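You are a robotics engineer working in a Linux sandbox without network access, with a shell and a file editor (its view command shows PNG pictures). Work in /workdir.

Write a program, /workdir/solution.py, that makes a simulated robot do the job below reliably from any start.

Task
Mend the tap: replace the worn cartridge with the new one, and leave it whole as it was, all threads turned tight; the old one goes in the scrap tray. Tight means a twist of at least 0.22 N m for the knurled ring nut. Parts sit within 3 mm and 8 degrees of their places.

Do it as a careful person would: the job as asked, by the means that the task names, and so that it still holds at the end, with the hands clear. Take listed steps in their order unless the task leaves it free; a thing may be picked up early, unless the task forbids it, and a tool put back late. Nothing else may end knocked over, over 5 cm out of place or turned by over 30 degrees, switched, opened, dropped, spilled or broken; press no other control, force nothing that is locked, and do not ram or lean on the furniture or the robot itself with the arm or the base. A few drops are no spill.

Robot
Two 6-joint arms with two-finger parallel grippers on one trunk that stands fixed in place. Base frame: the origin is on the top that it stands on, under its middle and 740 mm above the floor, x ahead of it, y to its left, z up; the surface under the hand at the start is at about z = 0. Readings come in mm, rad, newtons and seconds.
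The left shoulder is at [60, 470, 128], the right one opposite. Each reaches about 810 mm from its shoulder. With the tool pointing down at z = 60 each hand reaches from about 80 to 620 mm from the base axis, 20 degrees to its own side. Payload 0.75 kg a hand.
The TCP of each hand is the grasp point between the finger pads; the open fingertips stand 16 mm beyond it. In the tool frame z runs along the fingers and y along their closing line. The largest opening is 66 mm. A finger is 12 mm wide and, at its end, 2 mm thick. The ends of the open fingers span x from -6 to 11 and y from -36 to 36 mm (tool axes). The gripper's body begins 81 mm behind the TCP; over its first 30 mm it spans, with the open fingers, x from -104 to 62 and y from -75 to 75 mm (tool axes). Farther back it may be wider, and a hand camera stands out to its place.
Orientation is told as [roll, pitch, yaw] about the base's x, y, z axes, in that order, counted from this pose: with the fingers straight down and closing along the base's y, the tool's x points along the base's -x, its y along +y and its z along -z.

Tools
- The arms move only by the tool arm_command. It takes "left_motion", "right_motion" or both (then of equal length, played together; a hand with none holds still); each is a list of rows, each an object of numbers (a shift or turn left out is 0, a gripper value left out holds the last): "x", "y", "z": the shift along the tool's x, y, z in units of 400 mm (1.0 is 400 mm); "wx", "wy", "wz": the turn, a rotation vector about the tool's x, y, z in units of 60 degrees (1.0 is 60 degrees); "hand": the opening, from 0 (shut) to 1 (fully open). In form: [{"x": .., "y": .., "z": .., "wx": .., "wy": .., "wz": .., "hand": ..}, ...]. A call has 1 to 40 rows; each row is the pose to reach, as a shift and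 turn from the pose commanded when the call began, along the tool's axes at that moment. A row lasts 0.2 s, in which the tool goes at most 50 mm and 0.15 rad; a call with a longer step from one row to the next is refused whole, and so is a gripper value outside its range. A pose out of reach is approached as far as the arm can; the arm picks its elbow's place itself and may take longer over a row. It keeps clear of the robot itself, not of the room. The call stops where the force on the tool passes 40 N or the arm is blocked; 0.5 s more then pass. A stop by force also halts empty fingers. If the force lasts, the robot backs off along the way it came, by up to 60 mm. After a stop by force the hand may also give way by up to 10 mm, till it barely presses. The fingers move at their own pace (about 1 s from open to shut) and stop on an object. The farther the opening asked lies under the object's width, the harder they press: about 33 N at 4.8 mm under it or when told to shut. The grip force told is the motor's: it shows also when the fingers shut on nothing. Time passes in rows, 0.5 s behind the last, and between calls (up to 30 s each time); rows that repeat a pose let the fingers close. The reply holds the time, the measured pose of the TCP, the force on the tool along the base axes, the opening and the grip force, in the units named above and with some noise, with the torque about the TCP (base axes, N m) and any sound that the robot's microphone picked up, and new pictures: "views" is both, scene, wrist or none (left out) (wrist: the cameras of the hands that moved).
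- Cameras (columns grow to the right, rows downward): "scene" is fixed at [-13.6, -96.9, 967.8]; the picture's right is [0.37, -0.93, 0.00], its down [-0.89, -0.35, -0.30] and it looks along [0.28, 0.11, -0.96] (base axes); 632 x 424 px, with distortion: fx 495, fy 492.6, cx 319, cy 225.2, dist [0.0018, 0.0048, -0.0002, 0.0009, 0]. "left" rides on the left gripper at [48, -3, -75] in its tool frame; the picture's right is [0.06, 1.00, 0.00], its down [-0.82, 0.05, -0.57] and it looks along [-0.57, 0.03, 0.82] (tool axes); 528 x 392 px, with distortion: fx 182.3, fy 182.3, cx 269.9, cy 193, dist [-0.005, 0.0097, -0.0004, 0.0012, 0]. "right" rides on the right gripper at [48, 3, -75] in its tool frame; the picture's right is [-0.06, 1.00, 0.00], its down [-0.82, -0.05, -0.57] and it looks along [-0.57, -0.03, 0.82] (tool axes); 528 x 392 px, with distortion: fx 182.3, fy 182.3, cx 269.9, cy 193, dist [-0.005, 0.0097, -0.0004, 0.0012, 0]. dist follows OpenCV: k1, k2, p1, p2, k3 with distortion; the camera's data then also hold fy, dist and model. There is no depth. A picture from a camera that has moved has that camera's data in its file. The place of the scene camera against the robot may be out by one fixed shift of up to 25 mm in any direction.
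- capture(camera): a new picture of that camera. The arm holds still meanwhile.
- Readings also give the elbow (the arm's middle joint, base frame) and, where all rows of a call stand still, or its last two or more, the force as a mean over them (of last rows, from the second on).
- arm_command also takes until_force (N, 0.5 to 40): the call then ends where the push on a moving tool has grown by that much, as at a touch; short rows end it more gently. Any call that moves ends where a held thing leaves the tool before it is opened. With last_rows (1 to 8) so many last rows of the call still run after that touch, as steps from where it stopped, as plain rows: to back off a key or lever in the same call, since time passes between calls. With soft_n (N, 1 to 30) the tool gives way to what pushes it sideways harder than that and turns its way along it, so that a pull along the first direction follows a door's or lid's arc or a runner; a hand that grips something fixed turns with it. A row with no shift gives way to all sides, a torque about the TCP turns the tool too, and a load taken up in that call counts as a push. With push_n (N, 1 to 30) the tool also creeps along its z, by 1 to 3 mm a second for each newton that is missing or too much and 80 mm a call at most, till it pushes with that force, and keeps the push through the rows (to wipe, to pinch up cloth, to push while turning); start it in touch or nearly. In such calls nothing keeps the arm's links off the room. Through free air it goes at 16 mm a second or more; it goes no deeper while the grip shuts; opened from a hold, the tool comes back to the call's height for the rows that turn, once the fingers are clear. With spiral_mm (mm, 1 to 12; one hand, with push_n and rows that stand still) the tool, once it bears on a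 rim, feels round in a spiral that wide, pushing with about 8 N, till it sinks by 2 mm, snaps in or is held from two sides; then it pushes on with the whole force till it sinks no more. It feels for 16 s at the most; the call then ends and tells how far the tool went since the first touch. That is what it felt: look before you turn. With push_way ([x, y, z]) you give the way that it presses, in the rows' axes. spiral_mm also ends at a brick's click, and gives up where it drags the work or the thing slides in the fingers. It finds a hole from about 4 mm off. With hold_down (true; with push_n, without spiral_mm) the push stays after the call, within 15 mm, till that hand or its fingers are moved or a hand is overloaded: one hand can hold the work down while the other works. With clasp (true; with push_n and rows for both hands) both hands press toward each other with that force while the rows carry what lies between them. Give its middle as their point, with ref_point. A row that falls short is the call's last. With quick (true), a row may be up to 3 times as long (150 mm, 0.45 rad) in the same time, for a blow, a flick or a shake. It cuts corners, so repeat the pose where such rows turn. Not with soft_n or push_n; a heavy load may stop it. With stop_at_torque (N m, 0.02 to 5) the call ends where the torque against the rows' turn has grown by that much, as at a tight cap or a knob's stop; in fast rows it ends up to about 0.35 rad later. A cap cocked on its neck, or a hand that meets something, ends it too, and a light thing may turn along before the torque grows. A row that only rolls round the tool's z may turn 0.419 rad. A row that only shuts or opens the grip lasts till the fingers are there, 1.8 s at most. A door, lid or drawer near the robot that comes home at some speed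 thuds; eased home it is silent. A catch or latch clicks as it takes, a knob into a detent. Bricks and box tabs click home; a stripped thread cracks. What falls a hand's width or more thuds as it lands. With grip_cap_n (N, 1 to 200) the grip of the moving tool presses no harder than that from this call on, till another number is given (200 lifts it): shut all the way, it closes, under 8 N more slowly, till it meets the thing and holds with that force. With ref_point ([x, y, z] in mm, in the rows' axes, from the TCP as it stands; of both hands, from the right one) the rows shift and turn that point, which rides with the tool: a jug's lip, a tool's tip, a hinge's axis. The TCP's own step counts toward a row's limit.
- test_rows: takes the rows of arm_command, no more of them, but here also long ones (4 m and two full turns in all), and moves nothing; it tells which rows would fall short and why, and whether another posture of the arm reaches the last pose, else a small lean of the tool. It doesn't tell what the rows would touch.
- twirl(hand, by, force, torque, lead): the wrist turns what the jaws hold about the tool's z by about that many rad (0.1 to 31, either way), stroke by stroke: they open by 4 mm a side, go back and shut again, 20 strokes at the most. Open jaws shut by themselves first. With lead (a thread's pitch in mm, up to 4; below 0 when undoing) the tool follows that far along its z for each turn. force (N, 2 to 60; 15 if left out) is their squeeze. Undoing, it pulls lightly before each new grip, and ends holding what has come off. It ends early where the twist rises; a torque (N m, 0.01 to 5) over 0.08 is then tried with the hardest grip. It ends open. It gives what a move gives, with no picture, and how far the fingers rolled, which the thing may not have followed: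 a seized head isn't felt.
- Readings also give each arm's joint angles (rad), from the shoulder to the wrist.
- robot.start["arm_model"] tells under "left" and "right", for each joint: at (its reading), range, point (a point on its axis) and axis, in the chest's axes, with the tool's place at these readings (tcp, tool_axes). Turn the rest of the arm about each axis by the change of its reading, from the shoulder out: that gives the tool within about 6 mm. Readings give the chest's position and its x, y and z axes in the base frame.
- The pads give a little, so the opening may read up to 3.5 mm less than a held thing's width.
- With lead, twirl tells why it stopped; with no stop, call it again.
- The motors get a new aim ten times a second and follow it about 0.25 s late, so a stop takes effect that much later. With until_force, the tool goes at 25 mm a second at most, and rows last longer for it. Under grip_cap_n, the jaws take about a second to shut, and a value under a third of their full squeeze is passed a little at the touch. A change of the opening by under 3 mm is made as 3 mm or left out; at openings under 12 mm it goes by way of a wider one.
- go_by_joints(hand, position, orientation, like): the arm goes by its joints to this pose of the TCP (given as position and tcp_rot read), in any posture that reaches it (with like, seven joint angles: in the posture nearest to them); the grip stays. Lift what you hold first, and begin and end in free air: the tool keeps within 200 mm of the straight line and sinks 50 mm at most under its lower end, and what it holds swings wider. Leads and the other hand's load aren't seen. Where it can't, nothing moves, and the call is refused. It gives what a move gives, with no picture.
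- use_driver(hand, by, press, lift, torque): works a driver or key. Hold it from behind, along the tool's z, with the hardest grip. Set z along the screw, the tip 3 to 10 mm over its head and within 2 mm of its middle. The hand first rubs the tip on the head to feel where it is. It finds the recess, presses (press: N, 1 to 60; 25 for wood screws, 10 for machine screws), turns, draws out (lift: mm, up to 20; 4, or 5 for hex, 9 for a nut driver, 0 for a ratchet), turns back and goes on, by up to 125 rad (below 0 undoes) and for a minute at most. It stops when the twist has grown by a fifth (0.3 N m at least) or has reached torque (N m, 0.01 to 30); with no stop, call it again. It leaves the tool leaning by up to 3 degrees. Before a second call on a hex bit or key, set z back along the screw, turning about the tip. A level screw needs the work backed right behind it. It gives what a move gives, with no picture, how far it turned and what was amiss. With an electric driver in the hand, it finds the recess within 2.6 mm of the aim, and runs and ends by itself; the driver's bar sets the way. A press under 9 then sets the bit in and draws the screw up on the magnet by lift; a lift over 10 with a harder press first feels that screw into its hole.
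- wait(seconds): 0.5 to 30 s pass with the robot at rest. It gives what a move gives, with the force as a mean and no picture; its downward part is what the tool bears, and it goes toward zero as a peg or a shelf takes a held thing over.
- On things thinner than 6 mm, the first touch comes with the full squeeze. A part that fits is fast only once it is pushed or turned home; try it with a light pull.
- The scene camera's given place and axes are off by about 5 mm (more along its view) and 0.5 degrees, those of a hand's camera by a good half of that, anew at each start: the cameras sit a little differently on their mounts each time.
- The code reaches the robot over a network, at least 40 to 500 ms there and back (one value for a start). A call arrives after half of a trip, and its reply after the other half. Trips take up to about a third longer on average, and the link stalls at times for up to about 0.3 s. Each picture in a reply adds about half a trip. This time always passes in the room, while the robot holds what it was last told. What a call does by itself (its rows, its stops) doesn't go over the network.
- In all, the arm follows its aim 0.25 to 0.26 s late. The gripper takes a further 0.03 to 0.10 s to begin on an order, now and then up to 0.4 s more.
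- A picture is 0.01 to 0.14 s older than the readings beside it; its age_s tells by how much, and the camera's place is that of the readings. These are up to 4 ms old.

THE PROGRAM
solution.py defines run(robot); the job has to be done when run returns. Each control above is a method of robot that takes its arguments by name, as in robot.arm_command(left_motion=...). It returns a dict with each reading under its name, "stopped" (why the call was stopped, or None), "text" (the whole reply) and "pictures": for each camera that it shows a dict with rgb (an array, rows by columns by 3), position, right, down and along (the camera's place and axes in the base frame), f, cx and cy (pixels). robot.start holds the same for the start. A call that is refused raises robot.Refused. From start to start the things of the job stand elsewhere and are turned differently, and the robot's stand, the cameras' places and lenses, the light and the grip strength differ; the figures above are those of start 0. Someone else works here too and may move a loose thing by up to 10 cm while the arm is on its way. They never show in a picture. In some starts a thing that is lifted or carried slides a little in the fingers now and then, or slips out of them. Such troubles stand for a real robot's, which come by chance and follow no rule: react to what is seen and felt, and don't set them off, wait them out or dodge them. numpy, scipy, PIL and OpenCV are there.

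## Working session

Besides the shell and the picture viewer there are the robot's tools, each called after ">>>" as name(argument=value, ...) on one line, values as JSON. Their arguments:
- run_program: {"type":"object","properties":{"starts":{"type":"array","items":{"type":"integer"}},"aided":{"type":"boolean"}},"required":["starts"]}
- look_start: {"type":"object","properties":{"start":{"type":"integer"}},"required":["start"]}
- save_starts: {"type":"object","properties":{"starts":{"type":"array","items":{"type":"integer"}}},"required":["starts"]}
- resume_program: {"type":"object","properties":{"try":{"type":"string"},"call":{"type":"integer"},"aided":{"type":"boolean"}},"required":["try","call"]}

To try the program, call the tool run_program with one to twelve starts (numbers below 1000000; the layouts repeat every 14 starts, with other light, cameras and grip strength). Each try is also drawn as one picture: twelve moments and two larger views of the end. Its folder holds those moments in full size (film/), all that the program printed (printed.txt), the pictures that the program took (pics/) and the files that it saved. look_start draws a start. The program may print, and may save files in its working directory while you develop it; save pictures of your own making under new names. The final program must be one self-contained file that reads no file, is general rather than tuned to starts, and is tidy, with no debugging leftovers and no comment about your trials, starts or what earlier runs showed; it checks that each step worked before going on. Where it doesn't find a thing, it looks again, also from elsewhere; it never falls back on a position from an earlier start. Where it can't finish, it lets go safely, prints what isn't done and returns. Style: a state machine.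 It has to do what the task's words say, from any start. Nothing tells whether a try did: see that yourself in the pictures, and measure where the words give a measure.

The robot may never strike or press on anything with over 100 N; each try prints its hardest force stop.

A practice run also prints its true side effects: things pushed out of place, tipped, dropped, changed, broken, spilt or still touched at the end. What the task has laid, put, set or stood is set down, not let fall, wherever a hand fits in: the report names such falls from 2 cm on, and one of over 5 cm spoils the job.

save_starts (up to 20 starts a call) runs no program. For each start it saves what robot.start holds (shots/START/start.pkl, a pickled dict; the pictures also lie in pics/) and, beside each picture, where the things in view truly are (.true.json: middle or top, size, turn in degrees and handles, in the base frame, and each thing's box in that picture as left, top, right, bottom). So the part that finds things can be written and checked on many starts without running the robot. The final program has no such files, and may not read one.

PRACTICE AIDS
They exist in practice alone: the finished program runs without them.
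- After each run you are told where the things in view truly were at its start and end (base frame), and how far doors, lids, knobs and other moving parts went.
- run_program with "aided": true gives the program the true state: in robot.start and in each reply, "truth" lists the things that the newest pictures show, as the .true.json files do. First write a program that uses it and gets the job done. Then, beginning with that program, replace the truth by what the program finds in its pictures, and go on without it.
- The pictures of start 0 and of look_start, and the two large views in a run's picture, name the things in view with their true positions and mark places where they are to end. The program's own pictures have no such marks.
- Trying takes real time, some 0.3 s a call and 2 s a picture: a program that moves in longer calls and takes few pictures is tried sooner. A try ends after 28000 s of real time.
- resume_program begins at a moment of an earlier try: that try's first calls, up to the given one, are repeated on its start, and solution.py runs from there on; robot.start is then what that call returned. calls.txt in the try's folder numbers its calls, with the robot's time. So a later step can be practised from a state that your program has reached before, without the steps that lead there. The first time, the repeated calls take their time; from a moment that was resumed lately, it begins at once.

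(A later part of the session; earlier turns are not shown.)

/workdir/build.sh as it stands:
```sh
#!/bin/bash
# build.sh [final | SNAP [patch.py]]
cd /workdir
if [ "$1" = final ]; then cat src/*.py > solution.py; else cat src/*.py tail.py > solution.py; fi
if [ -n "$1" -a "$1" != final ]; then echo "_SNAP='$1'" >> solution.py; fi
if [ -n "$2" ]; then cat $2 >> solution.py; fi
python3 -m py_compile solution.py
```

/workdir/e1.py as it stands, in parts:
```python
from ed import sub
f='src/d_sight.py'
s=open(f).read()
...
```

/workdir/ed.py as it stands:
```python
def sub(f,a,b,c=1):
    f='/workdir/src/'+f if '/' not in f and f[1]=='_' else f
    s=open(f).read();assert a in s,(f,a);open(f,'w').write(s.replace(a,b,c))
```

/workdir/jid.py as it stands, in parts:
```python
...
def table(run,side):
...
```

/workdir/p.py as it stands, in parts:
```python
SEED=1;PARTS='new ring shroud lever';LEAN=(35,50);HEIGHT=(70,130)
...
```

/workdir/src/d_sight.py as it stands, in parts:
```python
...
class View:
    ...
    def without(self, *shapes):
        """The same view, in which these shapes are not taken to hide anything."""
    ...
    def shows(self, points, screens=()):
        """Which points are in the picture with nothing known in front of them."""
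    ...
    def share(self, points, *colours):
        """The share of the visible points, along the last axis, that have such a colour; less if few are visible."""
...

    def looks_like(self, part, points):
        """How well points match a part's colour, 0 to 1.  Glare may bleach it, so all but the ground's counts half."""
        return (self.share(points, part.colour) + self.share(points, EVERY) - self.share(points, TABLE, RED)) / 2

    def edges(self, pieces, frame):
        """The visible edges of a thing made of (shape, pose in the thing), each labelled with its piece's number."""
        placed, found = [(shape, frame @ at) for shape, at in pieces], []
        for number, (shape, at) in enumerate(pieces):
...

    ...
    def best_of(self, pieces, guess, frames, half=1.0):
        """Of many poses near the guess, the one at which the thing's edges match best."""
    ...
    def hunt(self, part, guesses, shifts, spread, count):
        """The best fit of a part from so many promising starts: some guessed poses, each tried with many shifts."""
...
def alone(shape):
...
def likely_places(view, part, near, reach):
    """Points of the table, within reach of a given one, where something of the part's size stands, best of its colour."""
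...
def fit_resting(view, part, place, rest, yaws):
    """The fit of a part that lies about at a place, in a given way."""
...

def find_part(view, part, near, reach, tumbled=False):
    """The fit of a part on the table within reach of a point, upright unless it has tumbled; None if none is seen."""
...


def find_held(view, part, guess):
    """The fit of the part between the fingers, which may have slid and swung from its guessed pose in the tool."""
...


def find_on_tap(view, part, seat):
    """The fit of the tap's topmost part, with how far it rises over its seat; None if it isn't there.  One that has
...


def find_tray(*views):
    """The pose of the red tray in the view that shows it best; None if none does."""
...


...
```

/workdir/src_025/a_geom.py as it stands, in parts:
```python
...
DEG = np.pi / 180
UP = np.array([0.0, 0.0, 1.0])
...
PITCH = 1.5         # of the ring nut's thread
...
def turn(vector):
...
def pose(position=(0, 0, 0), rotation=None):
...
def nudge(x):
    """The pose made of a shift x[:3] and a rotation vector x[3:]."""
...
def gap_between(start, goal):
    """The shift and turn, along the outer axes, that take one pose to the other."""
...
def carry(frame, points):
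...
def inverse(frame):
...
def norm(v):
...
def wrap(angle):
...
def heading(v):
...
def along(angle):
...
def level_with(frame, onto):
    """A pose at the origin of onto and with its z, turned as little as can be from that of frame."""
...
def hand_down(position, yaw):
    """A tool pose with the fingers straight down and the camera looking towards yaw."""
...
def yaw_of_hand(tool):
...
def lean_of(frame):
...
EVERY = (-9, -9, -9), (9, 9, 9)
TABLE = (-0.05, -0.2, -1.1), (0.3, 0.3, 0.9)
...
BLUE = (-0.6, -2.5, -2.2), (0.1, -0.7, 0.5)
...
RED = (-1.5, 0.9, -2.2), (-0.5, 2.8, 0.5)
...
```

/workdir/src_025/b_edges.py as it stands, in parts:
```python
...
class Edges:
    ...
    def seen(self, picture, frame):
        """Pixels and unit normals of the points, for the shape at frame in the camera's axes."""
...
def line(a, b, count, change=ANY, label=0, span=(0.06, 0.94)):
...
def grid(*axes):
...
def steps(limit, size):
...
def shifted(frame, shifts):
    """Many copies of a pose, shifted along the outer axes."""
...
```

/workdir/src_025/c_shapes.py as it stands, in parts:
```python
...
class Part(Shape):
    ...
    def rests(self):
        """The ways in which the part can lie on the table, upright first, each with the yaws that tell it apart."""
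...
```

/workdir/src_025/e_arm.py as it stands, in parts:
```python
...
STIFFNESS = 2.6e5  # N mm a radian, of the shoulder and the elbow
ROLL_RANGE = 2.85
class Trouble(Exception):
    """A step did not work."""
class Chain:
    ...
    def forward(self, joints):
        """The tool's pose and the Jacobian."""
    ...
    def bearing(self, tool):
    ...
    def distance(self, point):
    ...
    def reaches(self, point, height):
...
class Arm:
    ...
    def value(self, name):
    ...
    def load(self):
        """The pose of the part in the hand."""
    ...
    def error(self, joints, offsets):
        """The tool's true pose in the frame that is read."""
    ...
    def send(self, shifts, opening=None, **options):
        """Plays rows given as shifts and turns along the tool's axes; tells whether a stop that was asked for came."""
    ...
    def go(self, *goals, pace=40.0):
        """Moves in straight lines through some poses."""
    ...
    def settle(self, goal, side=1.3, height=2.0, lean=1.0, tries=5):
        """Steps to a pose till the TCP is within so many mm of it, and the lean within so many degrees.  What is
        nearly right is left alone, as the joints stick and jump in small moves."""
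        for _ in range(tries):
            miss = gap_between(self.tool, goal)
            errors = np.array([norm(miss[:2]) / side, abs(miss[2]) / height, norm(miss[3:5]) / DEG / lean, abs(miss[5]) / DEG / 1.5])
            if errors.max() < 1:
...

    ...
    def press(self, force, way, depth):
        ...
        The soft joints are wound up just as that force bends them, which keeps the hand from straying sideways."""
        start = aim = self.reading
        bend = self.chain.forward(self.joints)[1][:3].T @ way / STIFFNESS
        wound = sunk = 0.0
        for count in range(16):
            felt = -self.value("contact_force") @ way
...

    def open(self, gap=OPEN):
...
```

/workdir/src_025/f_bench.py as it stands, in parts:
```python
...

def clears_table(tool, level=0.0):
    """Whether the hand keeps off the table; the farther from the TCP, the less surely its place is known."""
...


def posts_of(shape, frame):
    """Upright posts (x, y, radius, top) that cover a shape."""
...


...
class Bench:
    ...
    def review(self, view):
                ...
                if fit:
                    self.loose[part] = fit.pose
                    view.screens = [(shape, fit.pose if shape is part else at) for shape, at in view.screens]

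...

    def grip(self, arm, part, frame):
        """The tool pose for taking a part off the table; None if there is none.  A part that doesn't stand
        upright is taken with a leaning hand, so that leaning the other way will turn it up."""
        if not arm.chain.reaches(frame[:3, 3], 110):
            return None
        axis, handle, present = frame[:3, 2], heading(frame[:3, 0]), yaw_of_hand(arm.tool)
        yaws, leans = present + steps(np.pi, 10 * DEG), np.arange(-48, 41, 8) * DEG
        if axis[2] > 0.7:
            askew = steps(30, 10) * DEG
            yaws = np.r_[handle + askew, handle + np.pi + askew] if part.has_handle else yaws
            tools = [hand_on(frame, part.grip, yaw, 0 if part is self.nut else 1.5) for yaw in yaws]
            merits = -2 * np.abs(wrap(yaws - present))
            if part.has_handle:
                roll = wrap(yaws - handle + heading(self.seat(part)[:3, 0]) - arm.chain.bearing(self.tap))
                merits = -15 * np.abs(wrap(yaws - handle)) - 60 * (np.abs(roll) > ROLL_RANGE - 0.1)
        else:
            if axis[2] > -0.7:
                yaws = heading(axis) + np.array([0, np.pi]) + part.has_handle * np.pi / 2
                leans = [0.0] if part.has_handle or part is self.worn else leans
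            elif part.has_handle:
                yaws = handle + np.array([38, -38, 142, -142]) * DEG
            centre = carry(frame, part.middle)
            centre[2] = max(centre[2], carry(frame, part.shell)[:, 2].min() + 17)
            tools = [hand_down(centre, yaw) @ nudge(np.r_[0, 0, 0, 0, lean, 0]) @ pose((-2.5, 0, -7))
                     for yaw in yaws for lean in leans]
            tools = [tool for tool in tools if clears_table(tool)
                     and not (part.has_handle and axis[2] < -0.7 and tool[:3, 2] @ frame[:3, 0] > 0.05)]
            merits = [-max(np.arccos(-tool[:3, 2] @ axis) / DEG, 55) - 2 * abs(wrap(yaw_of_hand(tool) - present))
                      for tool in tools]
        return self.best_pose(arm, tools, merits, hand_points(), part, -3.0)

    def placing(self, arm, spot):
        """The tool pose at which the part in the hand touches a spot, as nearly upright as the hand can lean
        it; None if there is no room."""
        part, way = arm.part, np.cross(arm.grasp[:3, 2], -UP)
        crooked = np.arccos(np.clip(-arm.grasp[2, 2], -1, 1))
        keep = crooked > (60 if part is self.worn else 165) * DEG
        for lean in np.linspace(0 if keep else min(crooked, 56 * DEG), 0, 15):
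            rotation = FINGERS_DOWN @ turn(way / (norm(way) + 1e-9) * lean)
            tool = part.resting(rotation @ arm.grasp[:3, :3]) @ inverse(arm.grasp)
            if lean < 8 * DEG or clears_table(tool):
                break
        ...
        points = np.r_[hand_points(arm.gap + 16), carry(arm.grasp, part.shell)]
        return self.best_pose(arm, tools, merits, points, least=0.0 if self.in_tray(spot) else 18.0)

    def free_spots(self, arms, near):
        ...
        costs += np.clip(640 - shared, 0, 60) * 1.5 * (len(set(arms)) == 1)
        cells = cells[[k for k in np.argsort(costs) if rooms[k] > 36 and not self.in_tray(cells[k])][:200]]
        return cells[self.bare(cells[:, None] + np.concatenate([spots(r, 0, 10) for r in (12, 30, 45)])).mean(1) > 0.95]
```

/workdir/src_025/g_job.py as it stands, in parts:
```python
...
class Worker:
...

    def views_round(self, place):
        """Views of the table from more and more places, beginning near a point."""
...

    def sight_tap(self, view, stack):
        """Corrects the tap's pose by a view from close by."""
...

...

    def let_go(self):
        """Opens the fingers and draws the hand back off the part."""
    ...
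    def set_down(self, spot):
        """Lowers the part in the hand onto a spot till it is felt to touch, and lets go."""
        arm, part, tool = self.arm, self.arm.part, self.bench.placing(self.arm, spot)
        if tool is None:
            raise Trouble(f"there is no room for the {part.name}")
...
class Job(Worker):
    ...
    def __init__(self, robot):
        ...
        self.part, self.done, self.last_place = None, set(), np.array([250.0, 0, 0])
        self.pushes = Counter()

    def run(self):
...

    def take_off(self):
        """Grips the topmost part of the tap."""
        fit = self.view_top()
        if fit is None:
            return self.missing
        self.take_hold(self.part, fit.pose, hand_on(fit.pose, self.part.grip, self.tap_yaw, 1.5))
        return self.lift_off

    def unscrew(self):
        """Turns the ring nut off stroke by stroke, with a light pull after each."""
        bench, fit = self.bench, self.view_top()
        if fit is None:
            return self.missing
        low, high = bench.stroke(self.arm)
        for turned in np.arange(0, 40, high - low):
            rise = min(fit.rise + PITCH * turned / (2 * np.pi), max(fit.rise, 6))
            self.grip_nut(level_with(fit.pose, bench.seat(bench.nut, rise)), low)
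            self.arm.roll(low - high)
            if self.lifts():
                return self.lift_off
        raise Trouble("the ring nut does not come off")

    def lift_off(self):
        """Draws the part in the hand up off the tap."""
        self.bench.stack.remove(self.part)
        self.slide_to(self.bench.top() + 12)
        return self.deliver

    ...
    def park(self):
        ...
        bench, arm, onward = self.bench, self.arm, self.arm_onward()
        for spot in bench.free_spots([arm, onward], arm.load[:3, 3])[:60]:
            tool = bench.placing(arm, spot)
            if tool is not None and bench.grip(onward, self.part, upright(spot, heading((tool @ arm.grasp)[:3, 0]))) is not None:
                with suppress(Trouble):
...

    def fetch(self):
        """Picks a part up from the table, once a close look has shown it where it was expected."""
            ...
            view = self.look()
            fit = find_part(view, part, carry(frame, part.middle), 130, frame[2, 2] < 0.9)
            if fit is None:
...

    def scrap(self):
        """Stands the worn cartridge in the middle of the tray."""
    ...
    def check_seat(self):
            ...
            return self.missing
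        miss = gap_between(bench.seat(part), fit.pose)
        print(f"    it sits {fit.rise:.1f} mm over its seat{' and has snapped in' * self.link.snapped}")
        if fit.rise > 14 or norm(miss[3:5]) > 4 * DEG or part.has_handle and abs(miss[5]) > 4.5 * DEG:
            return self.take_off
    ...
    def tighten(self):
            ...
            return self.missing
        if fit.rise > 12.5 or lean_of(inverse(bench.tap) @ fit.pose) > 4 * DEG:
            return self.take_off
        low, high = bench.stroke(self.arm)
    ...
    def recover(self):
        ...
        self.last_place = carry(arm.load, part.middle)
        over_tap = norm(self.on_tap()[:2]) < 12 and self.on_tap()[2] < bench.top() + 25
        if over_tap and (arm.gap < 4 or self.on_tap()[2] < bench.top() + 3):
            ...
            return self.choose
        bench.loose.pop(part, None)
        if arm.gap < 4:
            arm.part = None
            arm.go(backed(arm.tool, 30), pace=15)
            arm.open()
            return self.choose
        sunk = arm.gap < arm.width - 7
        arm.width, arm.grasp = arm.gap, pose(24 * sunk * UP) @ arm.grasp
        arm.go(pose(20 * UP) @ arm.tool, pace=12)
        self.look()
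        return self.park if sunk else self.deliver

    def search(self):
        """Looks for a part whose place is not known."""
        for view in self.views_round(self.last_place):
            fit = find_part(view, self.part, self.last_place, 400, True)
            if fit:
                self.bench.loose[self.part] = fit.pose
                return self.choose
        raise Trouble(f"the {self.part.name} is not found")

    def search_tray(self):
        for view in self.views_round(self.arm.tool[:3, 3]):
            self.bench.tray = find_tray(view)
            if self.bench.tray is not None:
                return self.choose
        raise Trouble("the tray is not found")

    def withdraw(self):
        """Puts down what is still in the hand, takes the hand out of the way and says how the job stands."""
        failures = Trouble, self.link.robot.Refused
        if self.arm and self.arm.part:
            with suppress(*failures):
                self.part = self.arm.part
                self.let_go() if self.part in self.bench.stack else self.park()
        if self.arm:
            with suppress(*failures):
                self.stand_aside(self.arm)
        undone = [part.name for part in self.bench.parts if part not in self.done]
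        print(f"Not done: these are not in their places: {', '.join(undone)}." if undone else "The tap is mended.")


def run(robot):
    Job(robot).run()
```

View /workdir/v/a.png

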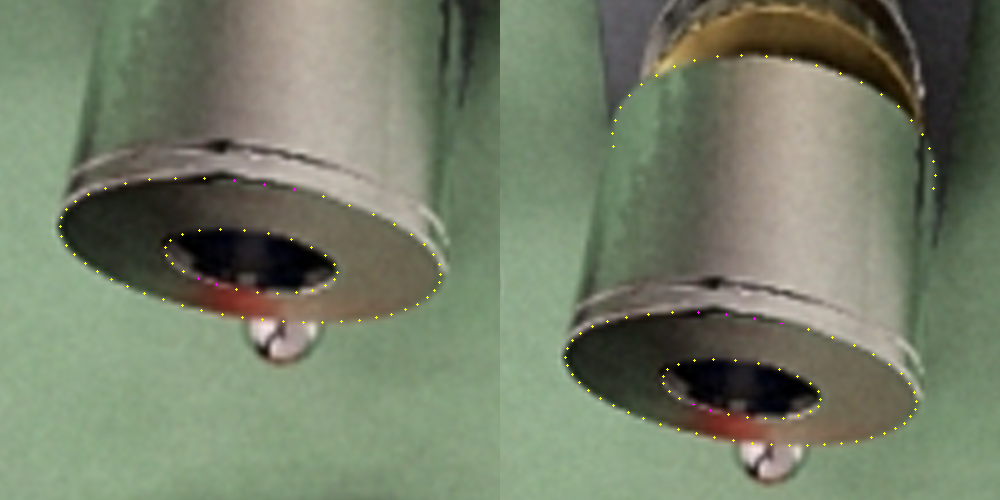

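```bash
cd /workdir && cat > e2.py <<'E'
from ed import sub
def between(f,a,b,new):
    s=open(f).read();i=s.index(a);j=s.index(b,i);open(f,'w').write(s[:i]+new+s[j:])
between('src/d_sight.py','def find_on_tap(','def find_tray(','''def fit_hanging(view, part, seat):
    """The fit of a part that has fallen on the tap and hangs there tilted or, if it has a handle, turned."""
    if part.has_handle:
        play, turns = 2.5, steps(180, 6)[:, None] * UP
    else:
        play, turns = 17.5, [tilt for tilt in grid(steps(45, 9), steps(45, 9), [0]) if norm(tilt) < 47]
    guesses = [seat @ pose(part.middle, turn(each * DEG)) @ pose(-part.middle) for each in turns]
    shifts = grid(steps(play, 2.5), steps(play, 2.5), np.arange(0, 33, 4.0))
    return view.hunt(part, guesses, shifts, [3, 3, 3, 5, 5, 5], 25)


def find_on_tap(view, part, seat):
    """The fit of the tap's topmost part, with how far it rises over its seat and whether it is crooked; None if it
    isn't there."""
    view = view.without(part)
    guess = view.best_of(alone(part), seat, shifted(seat, np.arange(-2, 22, 1.0)[:, None] * UP))
    fit, crooked = view.fit(alone(part), guess, guess, [0.4, 0.4, 3, 0.5, 0.5, 8]), False
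    if fit.share() < 0.7:
        other = fit_hanging(view, part, seat)
        off = inverse(seat) @ other.pose
        askew = lean_of(off) > 7 * DEG or norm(off[:2, 3]) > 5 or part.has_handle and off[0, 0] < np.cos(10 * DEG)
        if other.share() > max(0.62, fit.share() + 0.15) and (askew or fit.share() < 0.45):
            fit, crooked = other, askew
    fit.rise, fit.crooked = float(carry(inverse(seat), fit.pose[:3, 3])[2]), crooked
    return fit if fit.share() > 0.45 and view.share(carry(fit.pose, part.face), part.colour) > 0.2 else None


''')
# arm
sub('src/e_arm.py','''        nearly right is left alone, as the joints stick and jump in small moves."""
        for _ in range(tries):
            miss = gap_between(self.tool, goal)
''','''        nearly right is left alone, as the joints stick and jump in small moves.  It eases off what it bears on."""
        for _ in range(tries):
            miss = gap_between(self.tool, goal)
            if miss[2] < 0 and self.value("contact_force")[2] > 16:
                self.shift(UP)
                return
''')
sub('src/e_arm.py','''        start = aim = self.reading
        bend = self.chain.forward(self.joints)[1][:3].T @ way / STIFFNESS
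        wound = sunk = 0.0
''','''        start, bend = self.reading, self.chain.forward(self.joints)[1][:3].T @ way / STIFFNESS
        wound, sunk = max(-self.value("contact_force") @ way - 5, 0), 0.0
        aim = start @ self.error(self.joints, wound * bend)
''')
# bench
between('src/f_bench.py','def clears_table(','def posts_of(','''def over_table(tool):
    """By how much the hand keeps off the table; the farther from the TCP, the less surely its place is known."""
    points = hand_points()
    return float((carry(tool, points)[:, 2] + 1.5 - 0.08 * np.linalg.norm(points - 16 * UP, axis=1)).min())


def leant(tool, lean):
    """A tool pose leant about the fingers' closing line."""
    return tool @ pose(rotation=turn((0, lean, 0)))


''')
between('src/f_bench.py','    def grip(self','    def placing(','''    def grip(self, arm, part, frame):
        """The tool pose for taking a part with the fingers along its axis; None if there is none."""
        return self.grip_standing(arm, part, frame, [0.0])

    def any_grip(self, arm, part, frame):
        """The tool pose for taking a part however it lies, with a leaning hand if need be; None if there is none."""
        if frame[2, 2] < 0.6:
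            return self.grip_tumbled(arm, part, frame)
        tool = self.grip(arm, part, frame)
        return self.grip_standing(arm, part, frame, steps(40, 10) * DEG) if tool is None else tool

    def grip_standing(self, arm, part, frame, leans):
        handle, present = heading(frame[:3, 0]), yaw_of_hand(arm.tool)
        yaws = handle + grid([0, 180], steps(40, 10)).sum(1) * DEG if part.has_handle else present + steps(np.pi, 10 * DEG)
        yaws, leans = grid(yaws, leans).T
        tools = [leant(hand_on(frame, part.grip, yaw, 0 if part is self.nut else 1.5), lean) for yaw, lean in zip(yaws, leans)]
        merits = -2 * np.abs(wrap(yaws - present))
        if part.has_handle:
            roll = wrap(yaws - handle + heading(self.seat(part)[:3, 0]) - arm.chain.bearing(self.tap))
            merits = -15 * np.abs(wrap(yaws - handle)) - 60 * (np.abs(roll) > ROLL_RANGE - 0.1)
        return self.best_grip(arm, part, tools, merits - 25 * np.abs(leans))

    def grip_tumbled(self, arm, part, frame):
        """A part that lies on its side or its head is taken with a leaning hand, so that leaning the other way
        will turn it up."""
        axis, present = frame[:3, 2], yaw_of_hand(arm.tool)
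        yaws, leans = present + steps(np.pi, 10 * DEG), np.arange(-48, 41, 8) * DEG
        if axis[2] > -0.7:
            yaws = heading(axis) + np.array([0, np.pi]) + part.has_handle * np.pi / 2
        elif part.has_handle:
            yaws = heading(frame[:3, 0]) + np.array([38, -38, 142, -142]) * DEG
        centre = carry(frame, part.middle)
        tools = [leant(hand_down(centre, yaw), lean) @ pose((-2.5, 0, -7)) for yaw, lean in grid(yaws, leans)]
        merits = np.array([-2 * abs(wrap(yaw_of_hand(tool) - present)) for tool in tools])
        if part is self.worn or part.has_handle and axis[2] > -0.7:
            merits -= [lean_of(tool) / DEG for tool in tools]
        else:
            merits -= [max(np.arccos(-tool[:3, 2] @ axis) / DEG, 55) for tool in tools]
        if part.has_handle and axis[2] < -0.7:
            merits -= [100 * (tool[:3, 2] @ frame[:3, 0] > 0.05) for tool in tools]
        return self.best_grip(arm, part, tools, merits)

    def best_grip(self, arm, part, tools, merits):
        """The best of some grips, each raised a little if it is too near the table."""
        lifts = np.array([max(-over_table(tool), 0) for tool in tools])
        fair = [k for k, tool in enumerate(tools) if lifts[k] < 7 and arm.chain.reaches(tool[:3, 3], 110)]
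        return self.best_pose(arm, [pose(lifts[k] * UP) @ tools[k] for k in fair], (merits - lifts)[fair], hand_points(), part, -3.0)

''')
sub('src/f_bench.py','def placing(self, arm, spot):','def placing(self, arm, spot, room=18.0):')
sub('src/f_bench.py','if lean < 8 * DEG or clears_table(tool):','if lean < 8 * DEG or over_table(tool) > 0:')
sub('src/f_bench.py','least=0.0 if self.in_tray(spot) else 18.0)','least=0.0 if self.in_tray(spot) else room)')
sub('src/f_bench.py','and not self.in_tray(cells[k])][:200]]','and not self.in_tray(cells[k])][:500]]')
sub('src/f_bench.py','''                if fit:
                    self.loose[part] = fit.pose''','''                if fit and fit.score > 0.6:
                    self.loose[part] = fit.pose''')
# job
j='src/g_job.py'
sub(j,'self.bench.placing(self.arm, spot)\n','self.bench.placing(self.arm, spot, room=6.0)\n')
sub(j,'arm.load[:3, 3])[:60]:','arm.load[:3, 3]):')
between(j,'    def views_round(','    def sight_tap(','''    def views_over(self, point, height):
        """Views of a point of the table from above, with the wrist rolled in several ways; first those in which
        the tap hides the least."""
        point = point * [1, 1, 0]
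        arm = self.arm if self.arm.chain.reaches(point, height + 10) else min(self.arms, key=lambda each: each.chain.distance(point))
        tools = [hand_down(point + height * UP, heading(point - arm.chain.shoulder) + roll) for roll in (0, 1.3, -1.3, 2.5, -2.5)]
        tap = self.bench.tap[:3, 3]
        for tool in sorted(tools, key=lambda each: -min(norm((carry(each, arm.stated_mount[:3, 3]) - tap)[:2]), 130))[:3]:
            if self.bench.best_pose(arm, [tool], [0], hand_points(), least=15) is not None:
                self.use(arm)
                self.travel(tool)
                yield self.look()

    def views_round(self, place):
        """Views of the table from more and more places, beginning near a point."""
        yield from self.views_over(place, 205)
        self.stand_aside(self.arm)
        yield self.scene_view()
        for point in sorted(grid([330, 150], [-280, -90, 90, 280], [0.0]), key=lambda each: norm(each - place)):
            yield from self.views_over(point, 205)

''')
between(j,'    def take_off(','    def lift_off(','''    def take_off(self):
        """Grips the topmost part of the tap."""
        fit = self.view_top()
        if fit is None:
            return self.missing
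        self.grip_top(self.part, fit)
        return self.lift_off

    def unscrew(self):
        """Turns the ring nut off stroke by stroke, with a light pull after each."""
        bench, fit = self.bench, self.view_top()
        if fit is None:
            return self.missing
        if fit.rise > 6:
            self.grip_top(bench.nut, fit)
            if self.lifts():
                return self.lift_off
        low, high = bench.stroke(self.arm)
        for turned in np.arange(0, 40, high - low):
            rise = min(fit.rise + PITCH * turned / (2 * np.pi), max(fit.rise, 6))
            self.grip_nut(level_with(fit.pose, bench.seat(bench.nut, rise)), low)
            self.arm.roll(low - high)
            if self.lifts():
                return self.lift_off
        raise Trouble("the ring nut does not come off")

''')
sub(j,'''    def let_go(self):''','''    def grip_top(self, part, fit):
        """Grips the topmost part of the tap where it has just been seen."""
        tool = self.bench.any_grip(self.arm, part, fit.pose) if fit.crooked else hand_on(fit.pose, part.grip, self.tap_yaw, 1.5)
        if tool is None:
            raise Trouble(f"no hand can get at the {part.name}")
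        if fit.crooked:
            self.travel(backed(tool, 55))
        self.take_hold(part, fit.pose, tool)

    def let_go(self):''')
sub(j,'''        if fit.rise > 12.5 or lean_of(inverse(bench.tap) @ fit.pose) > 4 * DEG:
            return self.take_off''','''        if fit.rise > 12.5 or fit.crooked:
            return self.unscrew''')
sub(j,'if fit.rise > 14 or norm(miss[3:5]) > 4 * DEG or part','if fit.rise > 14 or fit.crooked or part')
sub(j,'''        miss = gap_between(bench.seat(part), fit.pose)
''','''        askew = abs(gap_between(bench.seat(part), fit.pose)[5]) * part.has_handle
''')
sub(j,'or part.has_handle and abs(miss[5]) > 4.5 * DEG:','or askew > 4.5 * DEG:')
s=open(j).read();a=s.index('    def fetch(');b=s.index('    def scrap(')
t=s[a:b].replace('bench.grip(','bench.any_grip(').replace('frame[2, 2] < 0.9)','part in self.fallen)')
open(j,'w').write(s[:a]+t+s[b:])
sub(j,'        self.pushes = Counter()\n','        self.pushes, self.fallen = Counter(), set()\n')
between(j,'        over_tap = norm(','        sunk = arm.gap','''        bench.loose.pop(part, None)
        if arm.gap < 4:
            bench.stack += [part] * (part not in bench.stack and norm(self.on_tap()[:2]) < 130)
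            arm.part = None
            arm.go(backed(arm.tool, 30), pace=15)
            arm.open()
            return self.choose
        if norm(self.on_tap()[:2]) < 25 and self.on_tap()[2] < bench.top() + 3:
            bench.stack += [part] * (part not in bench.stack)
            self.let_go()
            return self.choose
''')
between(j,'    def search(self','    def search_tray(','''    def search(self):
        """Looks for a part whose place is not known, and makes sure of each lead from close by."""
        bench, part, refuted = self.bench, self.part, []
        self.fallen.add(part)
        for view in self.views_round(self.last_place):
            lead = find_part(view, part, self.last_place, 400, True, refuted)
            if lead is None:
                continue
            place, bench.loose[part] = carry(lead.pose, part.middle), lead.pose
            for close in islice(self.views_over(place, 165 if norm(place - bench.tap[:3, 3]) < 130 else 110), 2):
                fit = find_part(close, part, place, 40, True)
                if fit and fit.score > 0.55:
                    bench.loose[part] = fit.pose
                    return self.choose
            refuted.append(place)
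            del bench.loose[part]
        raise Trouble(f"the {part.name} is not found")

''')
between(j,'    def withdraw(','        undone =','''    def withdraw(self):
        """Puts down what is still in the hand, takes the hand out of the way and says how the job stands."""
        arm, failures = self.arm, (Trouble, self.link.robot.Refused)
        if arm and arm.part and arm.part not in self.bench.stack:
            with suppress(*failures):
                self.part = arm.part
                self.park()
        if arm and arm.part and arm.part not in self.bench.stack:
            with suppress(*failures):
                arm.shift(-carry(arm.load, arm.part.shell)[:, 2].min() * UP, pace=5, until_force=10)
        if arm:
            with suppress(*failures):
                arm.open()
                arm.go(backed(arm.tool, 30), pace=15)
                self.stand_aside(arm)
''')
between('src/d_sight.py','def find_part(','def find_held(','''def find_part(view, part, near, reach, tumbled=False, not_at=()):
    """The fit of a part on the table within reach of a point, upright unless it has tumbled; None if none is seen."""
    view = view.without(part)
    places = [place for place in likely_places(view, part, near, reach) if all(norm((place - each)[:2]) > 30 for each in not_at)]
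    fits = [fit_resting(view, part, place, rest, yaws) for place in places for rest, yaws in part.rests()[:None if tumbled else 1]]
    fit = max(fits, key=lambda each: each.score, default=None)
    return fit if fit and fit.score > 0.45 else None


''')
E
python3 e2.py && ./build.sh && python3 lint.py; cat > t14.py <<'E'
from t9 import *
import time
for c in cases('find_part'):
    t=time.time();f=find_part(c['view'],c['part'],*c['args']);t=time.time()-t
    ch=(f is None)!=(c['pose'] is None) or f and (norm(f.pose[:3,3]-c['pose'][:3,3])>2.5)
    if ch or t>3: print(c['id'],c['part'].name,c['who'],'was',None if c['pose'] is None else (c['pose'][:3,3],round(c['share'],2)),'|',f and (f.pose[:3,3],round(f.pose[2,2],1),round(f.share(),2),round(f.score,2)),round(t,1),c['true'] and (c['true']['centre'],c['true']['tilt']))
E
python3 t14.py | sed 's/array//g; s/np.float64//g' | cut -c1-200
```

```text
undefined self in top
undefined part in top
1902 lines; longest 139
020_start0 193 ring nut search was (([296.17, 184.88,   1.77]), 0.94) | (([296.91, 184.99,  -1.3 ]), (1.0), 0.96, 0.96) 3.2 ([294.0, 183.0, 14.0], 0)
020_start0 315 shroud search was (([224.53,  73.01,  26.66]), 0.68) | None 5.5 ([213.0, 35.0, 123.0], 36)
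020_start0 321 shroud search was (([198.87, 111.33,  25.07]), 0.81) | (([198.75, 111.3 ,  24.93]), (0.0), 0.85, 0.85) 3.5 ([213.0, 35.0, 123.0], 36)
020_start0 323 shroud fetch was None | (([215.16,  64.77,  37.59]), (-1.0), 0.57, 0.52) 1.9 ([213.0, 35.0, 123.0], 36)
020_start0 325 shroud search was (([250.85, -49.52,   5.95]), 0.54) | (([252.28, -52.69,   2.62]), (1.0), 0.54, 0.54) 3.3 ([213.0, 35.0, 123.0], 36)
020_start0 332 shroud search was None | None 3.0 ([212.0, 34.0, 123.0], 37)
020_start0 335 shroud search was None | (([276.02,  14.28,  29.22]), (0.0), 0.65, 0.65) 2.8 ([212.0, 34.0, 123.0], 37)
020_start0 338 shroud search was None | None 3.1 ([212.0, 34.0, 123.0], 37)
020_start0 341 shroud search was (([165.54,   4.17,  31.14]), 0.65) | (([165.13,   3.15,  34.3 ]), (0.0), 0.64, 0.64) 3.5 ([212.0, 34.0, 123.0], 37)
020_start0 346 shroud search was (([166.14,  20.24,  21.49]), 0.96) | (([283.7 ,  11.32,  35.01]), (-1.0), 0.67, (0.52)) 3.4 ([212.0, 34.0, 123.0], 37)
023_start3 125 worn cartridge fetch was (([132.01, -62.34,   2.61]), 0.63) | (([103.9 ,  10.43,   3.27]), (1.0), 0.88, (0.74)) 0.6 ([134.0, -62.0, 31.0], 0)
023_start5 166 ring nut fetch was None | (([ 310.6 , -171.09,   -0.05]), (1.0), 0.69, 0.69) 0.9 ([302.0, -168.0, 14.0], 0)
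023_start5 169 ring nut search was (([ 312.67, -170.94,   -2.07]), 0.83) | (([ 311.75, -172.  ,    5.66]), (1.0), 0.92, 0.92) 3.5 ([302.0, -168.0, 14.0], 0)
023_start5 172 ring nut fetch was None | (([ 311.45, -171.08,    1.41]), (1.0), 0.67, 0.67) 0.8 ([302.0, -168.0, 14.0], 0)
023_start5 175 ring nut search was (([ 312.52, -171.33,   -0.58]), 0.92) | (([ 312.71, -171.15,   -0.93]), (1.0), 0.92, 0.92) 3.5 ([302.0, -168.0, 14.0], 0)
023_start5 178 ring nut fetch was None | (([ 310.55, -171.04,   -0.43]), (1.0), 0.71, 0.71) 0.8 ([302.0, -168.0, 14.0], 0)
023_start5 181 ring nut search was (([ 312.29, -171.65,    0.79]), 0.94) | (([ 312.22, -171.76,    2.28]), (1.0), 0.93, 0.93) 3.4 ([302.0, -168.0, 14.0], 0)
023_start5 184 ring nut fetch was None | (([ 310.3 , -171.45,   -0.52]), (1.0), 0.69, 0.69) 0.8 ([302.0, -168.0, 14.0], 0)
023_start5 187 ring nut search was (([ 312.32, -171.38,   -0.35]), 0.9) | (([ 311.91, -172.  ,    4.1 ]), (1.0), 0.92, 0.92) 3.4 ([302.0, -168.0, 14.0], 0)
023_start5 190 ring nut fetch was None | (([ 310.7 , -171.26,    0.21]), (1.0), 0.71, 0.71) 0.8 ([302.0, -168.0, 14.0], 0)
023_start5 193 ring nut search was (([ 312.47, -171.85,    0.61]), 0.93) | (([ 311.79, -172.43,    4.46]), (1.0), 0.94, 0.94) 3.2 ([302.0, -168.0, 14.0], 0)
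023_start5 196 ring nut fetch was None | (([ 310.56, -171.59,    0.14]), (1.0), 0.61, (0.59)) 0.7 ([302.0, -168.0, 14.0], 0)
023_start5 199 ring nut search was (([ 312.32, -171.67,   -0.92]), 0.93) | (([ 311.48, -172.79,    5.33]), (1.0), 0.94, 0.94) 3.1 ([302.0, -168.0, 14.0], 0)
023_start5 202 ring nut fetch was None | (([ 310.4 , -171.42,   -0.79]), (1.0), 0.69, 0.69) 0.7 ([302.0, -168.0, 14.0], 0)
023_start5 205 ring nut search was (([ 312.54, -171.11,   -2.  ]), 0.83) | (([ 312.14, -171.72,    1.83]), (1.0), 0.9, 0.9) 3.3 ([302.0, -168.0, 14.0], 0)
023_start5 208 ring nut fetch was None | (([ 310.31, -171.23,   -0.37]), (1.0), 0.72, 0.72) 0.7 ([302.0, -168.0, 14.0], 0)
023_start5 211 ring nut search was (([ 312.33, -171.35,   -0.03]), 0.89) | (([ 312.01, -171.72,    2.25]), (1.0), 0.9, 0.9) 3.3 ([302.0, -168.0, 14.0], 0)
023_start5 214 ring nut fetch was None | (([ 310.83, -171.06,    0.53]), (1.0), 0.67, 0.67) 0.8 ([302.0, -168.0, 14.0], 0)
023_start5 217 ring nut search was (([ 312.28, -171.63,   -0.06]), 0.93) | (([ 312.04, -171.95,    2.01]), (1.0), 0.93, 0.93) 3.1 ([302.0, -168.0, 14.0], 0)
023_start5 220 ring nut fetch was None | (([ 310.56, -170.92,   -0.42]), (1.0), 0.71, 0.71) 0.7 ([302.0, -168.0, 14.0], 0)
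023_start5 223 ring nut search was (([ 312.63, -171.52,    0.06]), 0.92) | (([ 312.41, -171.75,    2.17]), (1.0), 0.92, 0.92) 3.1 ([302.0, -168.0, 14.0], 0)
023_start5 226 ring nut fetch was None | (([ 310.57, -171.11,   -0.61]), (1.0), 0.7, 0.7) 0.7 ([302.0, -168.0, 14.0], 0)
023_start5 229 ring nut search was (([ 312.57, -171.46,   -0.75]), 0.93) | (([ 311.61, -172.35,    5.5 ]), (1.0), 0.95, 0.95) 3.1 ([302.0, -168.0, 14.0], 0)
023_start5 232 ring nut fetch was None | (([ 310.2 , -171.1 ,   -0.84]), (1.0), 0.72, 0.72) 0.7 ([302.0, -168.0, 14.0], 0)
023_start5 235 ring nut search was (([ 312.74, -171.38,    0.16]), 0.91) | (([ 312.91, -171.22,    0.12]), (1.0), 0.92, 0.92) 3.2 ([302.0, -168.0, 14.0], 0)
023_start5 238 ring nut fetch was None | (([ 310.56, -171.14,   -0.4 ]), (1.0), 0.7, 0.7) 0.7 ([302.0, -168.0, 14.0], 0)
023_start5 241 ring nut search was (([ 312.63, -171.35,   -0.54]), 0.93) | (([ 312.89, -171.03,   -0.91]), (1.0), 0.92, 0.92) 3.2 ([302.0, -168.0, 14.0], 0)
023_start5 244 ring nut fetch was None | (([ 310.28, -170.89,   -0.43]), (1.0), 0.67, 0.67) 0.8 ([302.0, -168.0, 14.0], 0)
023_start5 247 ring nut search was (([ 312.66, -170.86,   -1.83]), 0.86) | (([ 312.48, -171.08,    0.69]), (1.0), 0.89, 0.89) 3.6 ([302.0, -168.0, 14.0], 0)
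023_start5 250 ring nut fetch was None | (([ 310.1 , -171.12,   -0.43]), (1.0), 0.7, 0.7) 0.8 ([302.0, -168.0, 14.0], 0)
023_start5 253 ring nut search was (([ 312.76, -171.14,   -1.67]), 0.84) | (([ 312.07, -172.  ,    5.58]), (1.0), 0.87, 0.87) 3.8 ([302.0, -168.0, 14.0], 0)
023_start5 256 ring nut fetch was None | (([ 310.35, -170.95,   -0.81]), (1.0), 0.72, 0.72) 0.8 ([302.0, -168.0, 14.0], 0)
023_start5 259 ring nut search was (([ 312.96, -171.32,   -2.05]), 0.9) | (([ 312.36, -171.92,    2.14]), (1.0), 0.92, 0.92) 3.5 ([302.0, -168.0, 14.0], 0)
023_start5 262 ring nut fetch was None | (([ 310.75, -171.28,    0.26]), (1.0), 0.71, 0.71) 0.8 ([302.0, -168.0, 14.0], 0)
023_start5 265 ring nut search was (([ 312.85, -170.72,   -1.4 ]), 0.91) | (([ 312.91, -170.68,   -0.46]), (1.0), 0.9, 0.9) 3.4 ([302.0, -168.0, 14.0], 0)
023_start5 268 ring nut fetch was None | (([ 310.35, -171.03,   -0.41]), (1.0), 0.69, 0.69) 0.7 ([302.0, -168.0, 14.0], 0)
023_start5 271 ring nut search was (([ 312.56, -171.16,   -1.45]), 0.89) | (([ 312.04, -171.94,    2.76]), (1.0), 0.92, 0.92) 3.4 ([302.0, -168.0, 14.0], 0)
023_start5 274 ring nut fetch was None | (([ 310.36, -171.1 ,   -0.3 ]), (1.0), 0.71, 0.71) 0.8 ([302.0, -168.0, 14.0], 0)
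023_start5 277 ring nut search was (([ 312.14, -171.53,    1.08]), 0.93) | (([ 311.65, -172.08,    5.63]), (1.0), 0.94, 0.94) 3.2 ([302.0, -168.0, 14.0], 0)
023_start5 280 ring nut fetch was None | (([ 310.63, -171.18,   -0.3 ]), (1.0), 0.66, 0.66) 0.8 ([302.0, -168.0, 14.0], 0)
023_start5 283 ring nut search was (([ 312.45, -171.28,   -0.38]), 0.9) | (([ 312.41, -171.39,    0.45]), (1.0), 0.92, 0.92) 3.4 ([302.0, -168.0, 14.0], 0)
023_start5 286 ring nut fetch was None | (([ 310.47, -171.14,   -0.38]), (1.0), 0.74, 0.74) 0.8 ([302.0, -168.0, 14.0], 0)
023_start5 289 ring nut search was (([ 312.44, -171.34,   -0.14]), 0.92) | (([ 311.89, -171.99,    4.51]), (1.0), 0.93, 0.93) 3.5 ([302.0, -168.0, 14.0], 0)
023_start5 292 ring nut fetch was None | (([ 310.5 , -171.1 ,   -0.43]), (1.0), 0.72, 0.72) 0.7 ([302.0, -168.0, 14.0], 0)
023_start5 295 ring nut search was (([ 312.6 , -171.41,    0.19]), 0.91) | (([ 312.26, -171.75,    2.57]), (1.0), 0.94, 0.94) 3.3 ([302.0, -168.0, 14.0], 0)
023_start5 298 ring nut fetch was None | (([ 310.38, -171.38,   -0.76]), (1.0), 0.7, 0.7) 0.8 ([302.0, -168.0, 14.0], 0)
023_start5 301 ring nut search was (([ 312.53, -171.45,   -0.03]), 0.93) | (([ 312.34, -171.63,    1.98]), (1.0), 0.92, 0.92) 3.5 ([302.0, -168.0, 14.0], 0)
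023_start5 304 ring nut fetch was None | (([ 311.15, -170.99,    0.77]), (1.0), 0.65, 0.65) 0.9 ([302.0, -168.0, 14.0], 0)
023_start5 307 ring nut search was (([ 311.92, -171.84,    0.8 ]), 0.92) | (([ 311.37, -172.53,    5.24]), (1.0), 0.94, 0.94) 3.4 ([302.0, -168.0, 14.0], 0)
023_start5 310 ring nut fetch was None | (([ 310.33, -171.12,   -0.41]), (1.0), 0.74, 0.74) 0.7 ([302.0, -168.0, 14.0], 0)
023_start5 313 ring nut search was (([ 312.45, -171.17,   -1.42]), 0.93) | (([ 312.58, -171.04,   -1.72]), (1.0), 0.92, 0.92) 3.2 ([302.0, -168.0, 14.0], 0)
023_start5 316 ring nut fetch was None | (([ 310.27, -171.15,   -0.33]), (1.0), 0.7, 0.7) 0.6 ([302.0, -168.0, 14.0], 0)
023_start5 319 ring nut search was (([ 312.68, -171.32,   -0.92]), 0.92) | (([ 312.13, -172.14,    3.11]), (1.0), 0.96, 0.96) 3.3 ([302.0, -168.0, 14.0], 0)
023_start5 322 ring nut fetch was None | (([ 310.75, -171.15,    0.35]), (1.0), 0.66, 0.66) 0.8 ([302.0, -168.0, 14.0], 0)
023_start5 325 ring nut search was (([ 312.69, -170.99,   -1.24]), 0.84) | (([ 311.8 , -172.03,    6.25]), (1.0), 0.92, 0.92) 3.4 ([302.0, -168.0, 14.0], 0)
023_start5 328 ring nut fetch was None | (([ 310.3 , -170.98,   -0.64]), (1.0), 0.71, 0.71) 0.8 ([302.0, -168.0, 14.0], 0)
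023_start5 331 ring nut search was (([ 312.48, -171.66,   -0.63]), 0.93) | (([ 312.16, -171.97,    2.09]), (1.0), 0.92, 0.92) 3.4 ([302.0, -168.0, 14.0], 0)
023_start5 334 ring nut fetch was None | (([ 310.66, -171.4 ,    0.19]), (1.0), 0.7, (0.7)) 0.8 ([302.0, -168.0, 14.0], 0)
023_start5 337 ring nut search was (([ 312.49, -171.63,   -0.36]), 0.92) | (([ 312.82, -171.35,   -1.66]), (1.0), 0.9, 0.9) 3.5 ([302.0, -168.0, 14.0], 0)
023_start5 340 ring nut fetch was None | (([ 310.18, -171.3 ,   -0.55]), (1.0), 0.72, 0.72) 0.8 ([302.0, -168.0, 14.0], 0)
023_start5 343 ring nut search was (([ 312.4 , -171.33,   -0.98]), 0.93) | (([ 312.18, -171.64,    1.67]), (1.0), 0.92, 0.92) 3.6 ([302.0, -168.0, 14.0], 0)
023_start6 277 lever fetch was (([352.24, -39.29,   0.03]), 0.51) | (([352.94, -37.07,  -1.69]), (1.0), 0.78, 0.78) 1.2 ([377.0, -25.0, 13.0], 0)
024_start6 150 new cartridge search was (([ 264.14, -279.84,   -0.02]), 0.89) | (([ 263.97, -279.95,    2.48]), (1.0), 0.89, 0.89) 2.8 ([256.0, -275.0, 31.0], 0)
024_start6 182 ring nut search was (([ 318.62, -247.4 ,   -1.62]), 0.9) | (([ 319.  , -247.54,   -1.74]), (1.0), 0.94, 0.94) 3.5 ([309.0, -242.0, 14.0], 0)
024_start6 234 lever fetch was (([357.24, -33.77,  -8.73]), 0.66) | (([353.85, -36.82,  -3.86]), (1.0), 0.77, 0.77) 1.3 ([377.0, -25.0, 13.0], 0)
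024_start6 252 new cartridge review was (([ 180.15, -263.8 ,    1.65]), 0.54) | (([ 170.45, -262.12,    1.21]), (1.0), 0.82, 0.82) 0.7 ([163.0, -255.0, 31.0], 0)
024_start6 252 lever search was (([ 249.59, -211.4 ,   21.02]), 0.78) | (([ 249.53, -210.93,   19.6 ]), (-1.0), 0.8, 0.8) 5.1 ([215.0, -191.0, 13.0], 180)
024_start6 254 lever fetch was (([ 249.45, -209.01,   23.02]), 0.8) | (([ 249.49, -209.05,   22.18]), (-1.0), 0.8, 0.8) 4.4 ([215.0, -191.0, 13.0], 180)
025_start10 226 shroud search was (([ 160.97, -183.9 ,    6.63]), 0.74) | (([ 160.43, -184.03,    7.85]), (1.0), 0.71, 0.71) 3.2 ([161.0, -187.0, 21.0], 0)
025_start5 268 lever fetch was (([ 116.92, -176.48,   -4.93]), 0.6) | (([ 113.87, -171.89,    1.54]), (1.0), 0.83, 0.83) 1.3 ([114.0, -201.0, 13.0], 0)
025_start5 279 lever fetch was (([ 116.62, -176.02,   -4.23]), 0.64) | (([ 113.82, -171.76,    1.79]), (1.0), 0.87, 0.87) 1.2 ([114.0, -201.0, 13.0], 0)
025_start7 116 ring nut search was None | None 3.3 ([216.0, -48.0, 110.0], 11)
025_start8 306 lever fetch was (([286.03, 188.23,  -5.57]), 0.63) | (([281.43, 191.37,   0.48]), (1.0), 0.76, 0.76) 1.3 ([302.0, 165.0, 13.0], 0)
```

```bash
cd /workdir && python3 - <<'E'
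import pickle
d=pickle.load(open('data/023_start5.pkl','rb'));pickle.dump([c for c in d if c['call']<176],open('data/023_start5.pkl','wb'))
E
cat >> ed.py <<'E'
def between(f,a,b,new):
    s=open(f).read();i=s.index(a);j=s.index(b,i);open(f,'w').write(s[:i]+new+s[j:])
E
cat > e3.py <<'E'
from ed import *
f='src/d_sight.py'
between(f,'    def looks_like(','    def edges(','''    def looks_like(self, part, points):
        """How well points match a part's colour, 0 to 1.  Glare may bleach it, so grey counts half, unless the part
        is blue, which always shows."""
        own = self.share(points, part.colour)
        return own if part.colour is BLUE else (own + self.share(points, EVERY) - self.share(points, TABLE, RED, BLUE)) / 2

''')
sub(f,'''    view = view.without(part)
    places = [''','''    view = view.without(part)
    not_at = list(not_at) + [carry(frame, shape.middle) for shape, frame in view.screens if isinstance(shape, Part)]
    places = [''')
E
python3 e3.py; cat > drop.py <<'E'
# dev: lets each part fall once, then lets the job stand it up again.  MODE 'lean' or 'tap'
def _patch(job):
    rng=np.random.default_rng(SEED);bench=job.bench;todo=[p for n in PARTS.split() for p in bench.parts if p.name.split()[0]==n]
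    real_choose,real_deliver=job.choose,job.deliver;S=dict(dropped=False,t=0,tries=0)
    def true(p): 
        t=next((t for k,t in _TRUTH.items() if p.name.split()[0 if 'cart' in p.name else -1] in k),None);return t and (t['centre'],t['tilt'])
    def nxt(how):
        p=todo.pop(0);print(f'Result {p.name} {how} after {job.link.readings["t"]-S["t"]:.0f} s, true {true(p)}');S.update(dropped=False,tries=0)
    def choose():
        if not todo: return None
        p=job.part=todo[0]
        if S['dropped']:
            S['tries']+=1
            if S.get('up') and p in bench.loose and bench.loose[p][2,2]>0.9 : nxt('STANDS');return choose()
            if S['tries']>9:
                if p in bench.stack: return None
                nxt('FAILED');todo[:]=[q for q in todo if q is not p];return choose()
        if p in bench.stack: return job.unscrew if p is bench.nut else job.take_off
        return job.fetch if p in bench.loose else job.search
    def deliver():
        p,arm=job.part,job.arm
        if S['dropped']:
            S['up']=-arm.grasp[2,2]>0.97;dbg('   true',true(p));return job.park
        S.update(dropped=True,up=False,t=job.link.readings['t'])
        if MODE=='tap':
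            off=rng.uniform(*OFF)*along(rng.uniform(0,6.3));job.travel(pose(off)@bench.mounting(arm,bench.top()+rng.uniform(12,22),job.tap_yaw))
            part=arm.part;arm.open(arm.width+6);arm.send([np.zeros(6)]*5);arm.send([np.zeros(6)],0);arm.part=part
            print(f'Dropped {p.name} off {off}');return job.recover
        spot=bench.free_spots([arm],np.array([300,-200*np.sign(-arm.chain.shoulder[1]),0.]))[0]
        for k in range(300):
            lean=rng.uniform(*LEAN)*DEG;h=rng.uniform(*HEIGHT)
            tool=hand_down(spot+h*UP,rng.uniform(-3,3))@nudge(np.r_[0,0,0,lean*along(rng.uniform(0,6.3))])
            if over_table(tool)>0 and bench.best_pose(arm,[tool],[0],hand_points(),least=15) is not None: break
        job.travel(tool);job.last_place=spot;arm.open();arm.send([np.zeros(6)]*8);arm.go(pose(40*UP)@arm.tool)
        print(f'Dropped {p.name} lean {lean/DEG:.0f} h {h:.0f} at {spot}');return job.choose
    job.choose,job.deliver=choose,deliver;job.survey=choose
E
cat > mk.sh <<'E'
#!/bin/bash
# mk.sh SNAP "settings"
(echo "$2"; cat drop.py) > p.py; ./build.sh $1 p.py
E
chmod +x mk.sh; ./mk.sh 023_start6_133 "SEED=2;MODE='lean';PARTS='new ring shroud lever';LEAN=(62,72);HEIGHT=(50,75)"; python3 t14.py | grep -v "search\|lever" | sed 's/array//g; s/np.float64//g' | cut -c1-170 | head
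```

```text
023_start5 166 ring nut fetch was None | (([ 310.6 , -171.09,   -0.05]), (1.0), 0.69, 0.69) 0.9 ([302.0, -168.0, 14.0], 0)
023_start5 172 ring nut fetch was None | (([ 311.45, -171.08,    1.41]), (1.0), 0.67, 0.67) 0.8 ([302.0, -168.0, 14.0], 0)
024_start6 252 new cartridge review was (([ 180.15, -263.8 ,    1.65]), 0.54) | (([ 170.45, -262.12,    1.21]), (1.0), 0.82, 0.82) 0.3 ([163.0, -255.0, 31.0], 0)
```

>>> resume_program(try="023_start6", call=133, aided=true)

```text
start 6: the program ran to its end; ended at 359 s after 72 calls; force stops 0; side effects: none; picture: runs/026_start6/film.png
truly, at the start (base frame, mm): new cartridge middle [175.0, -190.0, 31.0], turned -55.0 degrees; chrome shroud middle [215.0, -50.0, 99.0], turned -90.0 degrees; tap lever middle [215.0, -82.0, 137.0], turned -90.0 degrees; scrap tray top [225.0, -400.0, 4.0], turned -90.0 degrees; scrap tray middle [225.0, -400.0, 15.0], turned -90.0 degrees; mixer tap leaflet middle [484.0, -307.0, 133.0], turned -87.0 degrees
truly, at the end (base frame, mm): new cartridge middle [242.0, -257.0, 31.0], turned 175.0 degrees; knurled ring nut middle [374.0, -186.0, 27.0], turned -105.0 degrees; chrome shroud middle [81.0, -109.0, 21.0], turned -74.0 degrees; tap lever middle [377.0, -25.0, 13.0], turned 14.0 degrees; worn cartridge middle [225.0, -401.0, 35.0], turned -93.0 degrees; scrap tray top [225.0, -400.0, 4.0], turned -90.0 degrees; scrap tray middle [225.0, -400.0, 15.0], turned -90.0 degrees; mixer tap leaflet middle [485.0, -307.0, 133.0], turned -87.0 degrees
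Dropped new cartridge lean 63 h 56 at [ 265. -260.    0.]
Result new cartridge STANDS after 43 s, true ([242.0, -257.0, 31.0], 0)
Dropped ring nut lean 66 h 63 at [ 310. -185.    0.]
Setback: no hand can get at the ring nut
Setback: no hand can get at the ring nut
Setback: no hand can get at the ring nut
Setback: no hand can get at the ring nut
Setback: no hand can get at the ring nut
Not done: these are not in their places: new cartridge, ring nut, shroud, lever.
cpu 14
```

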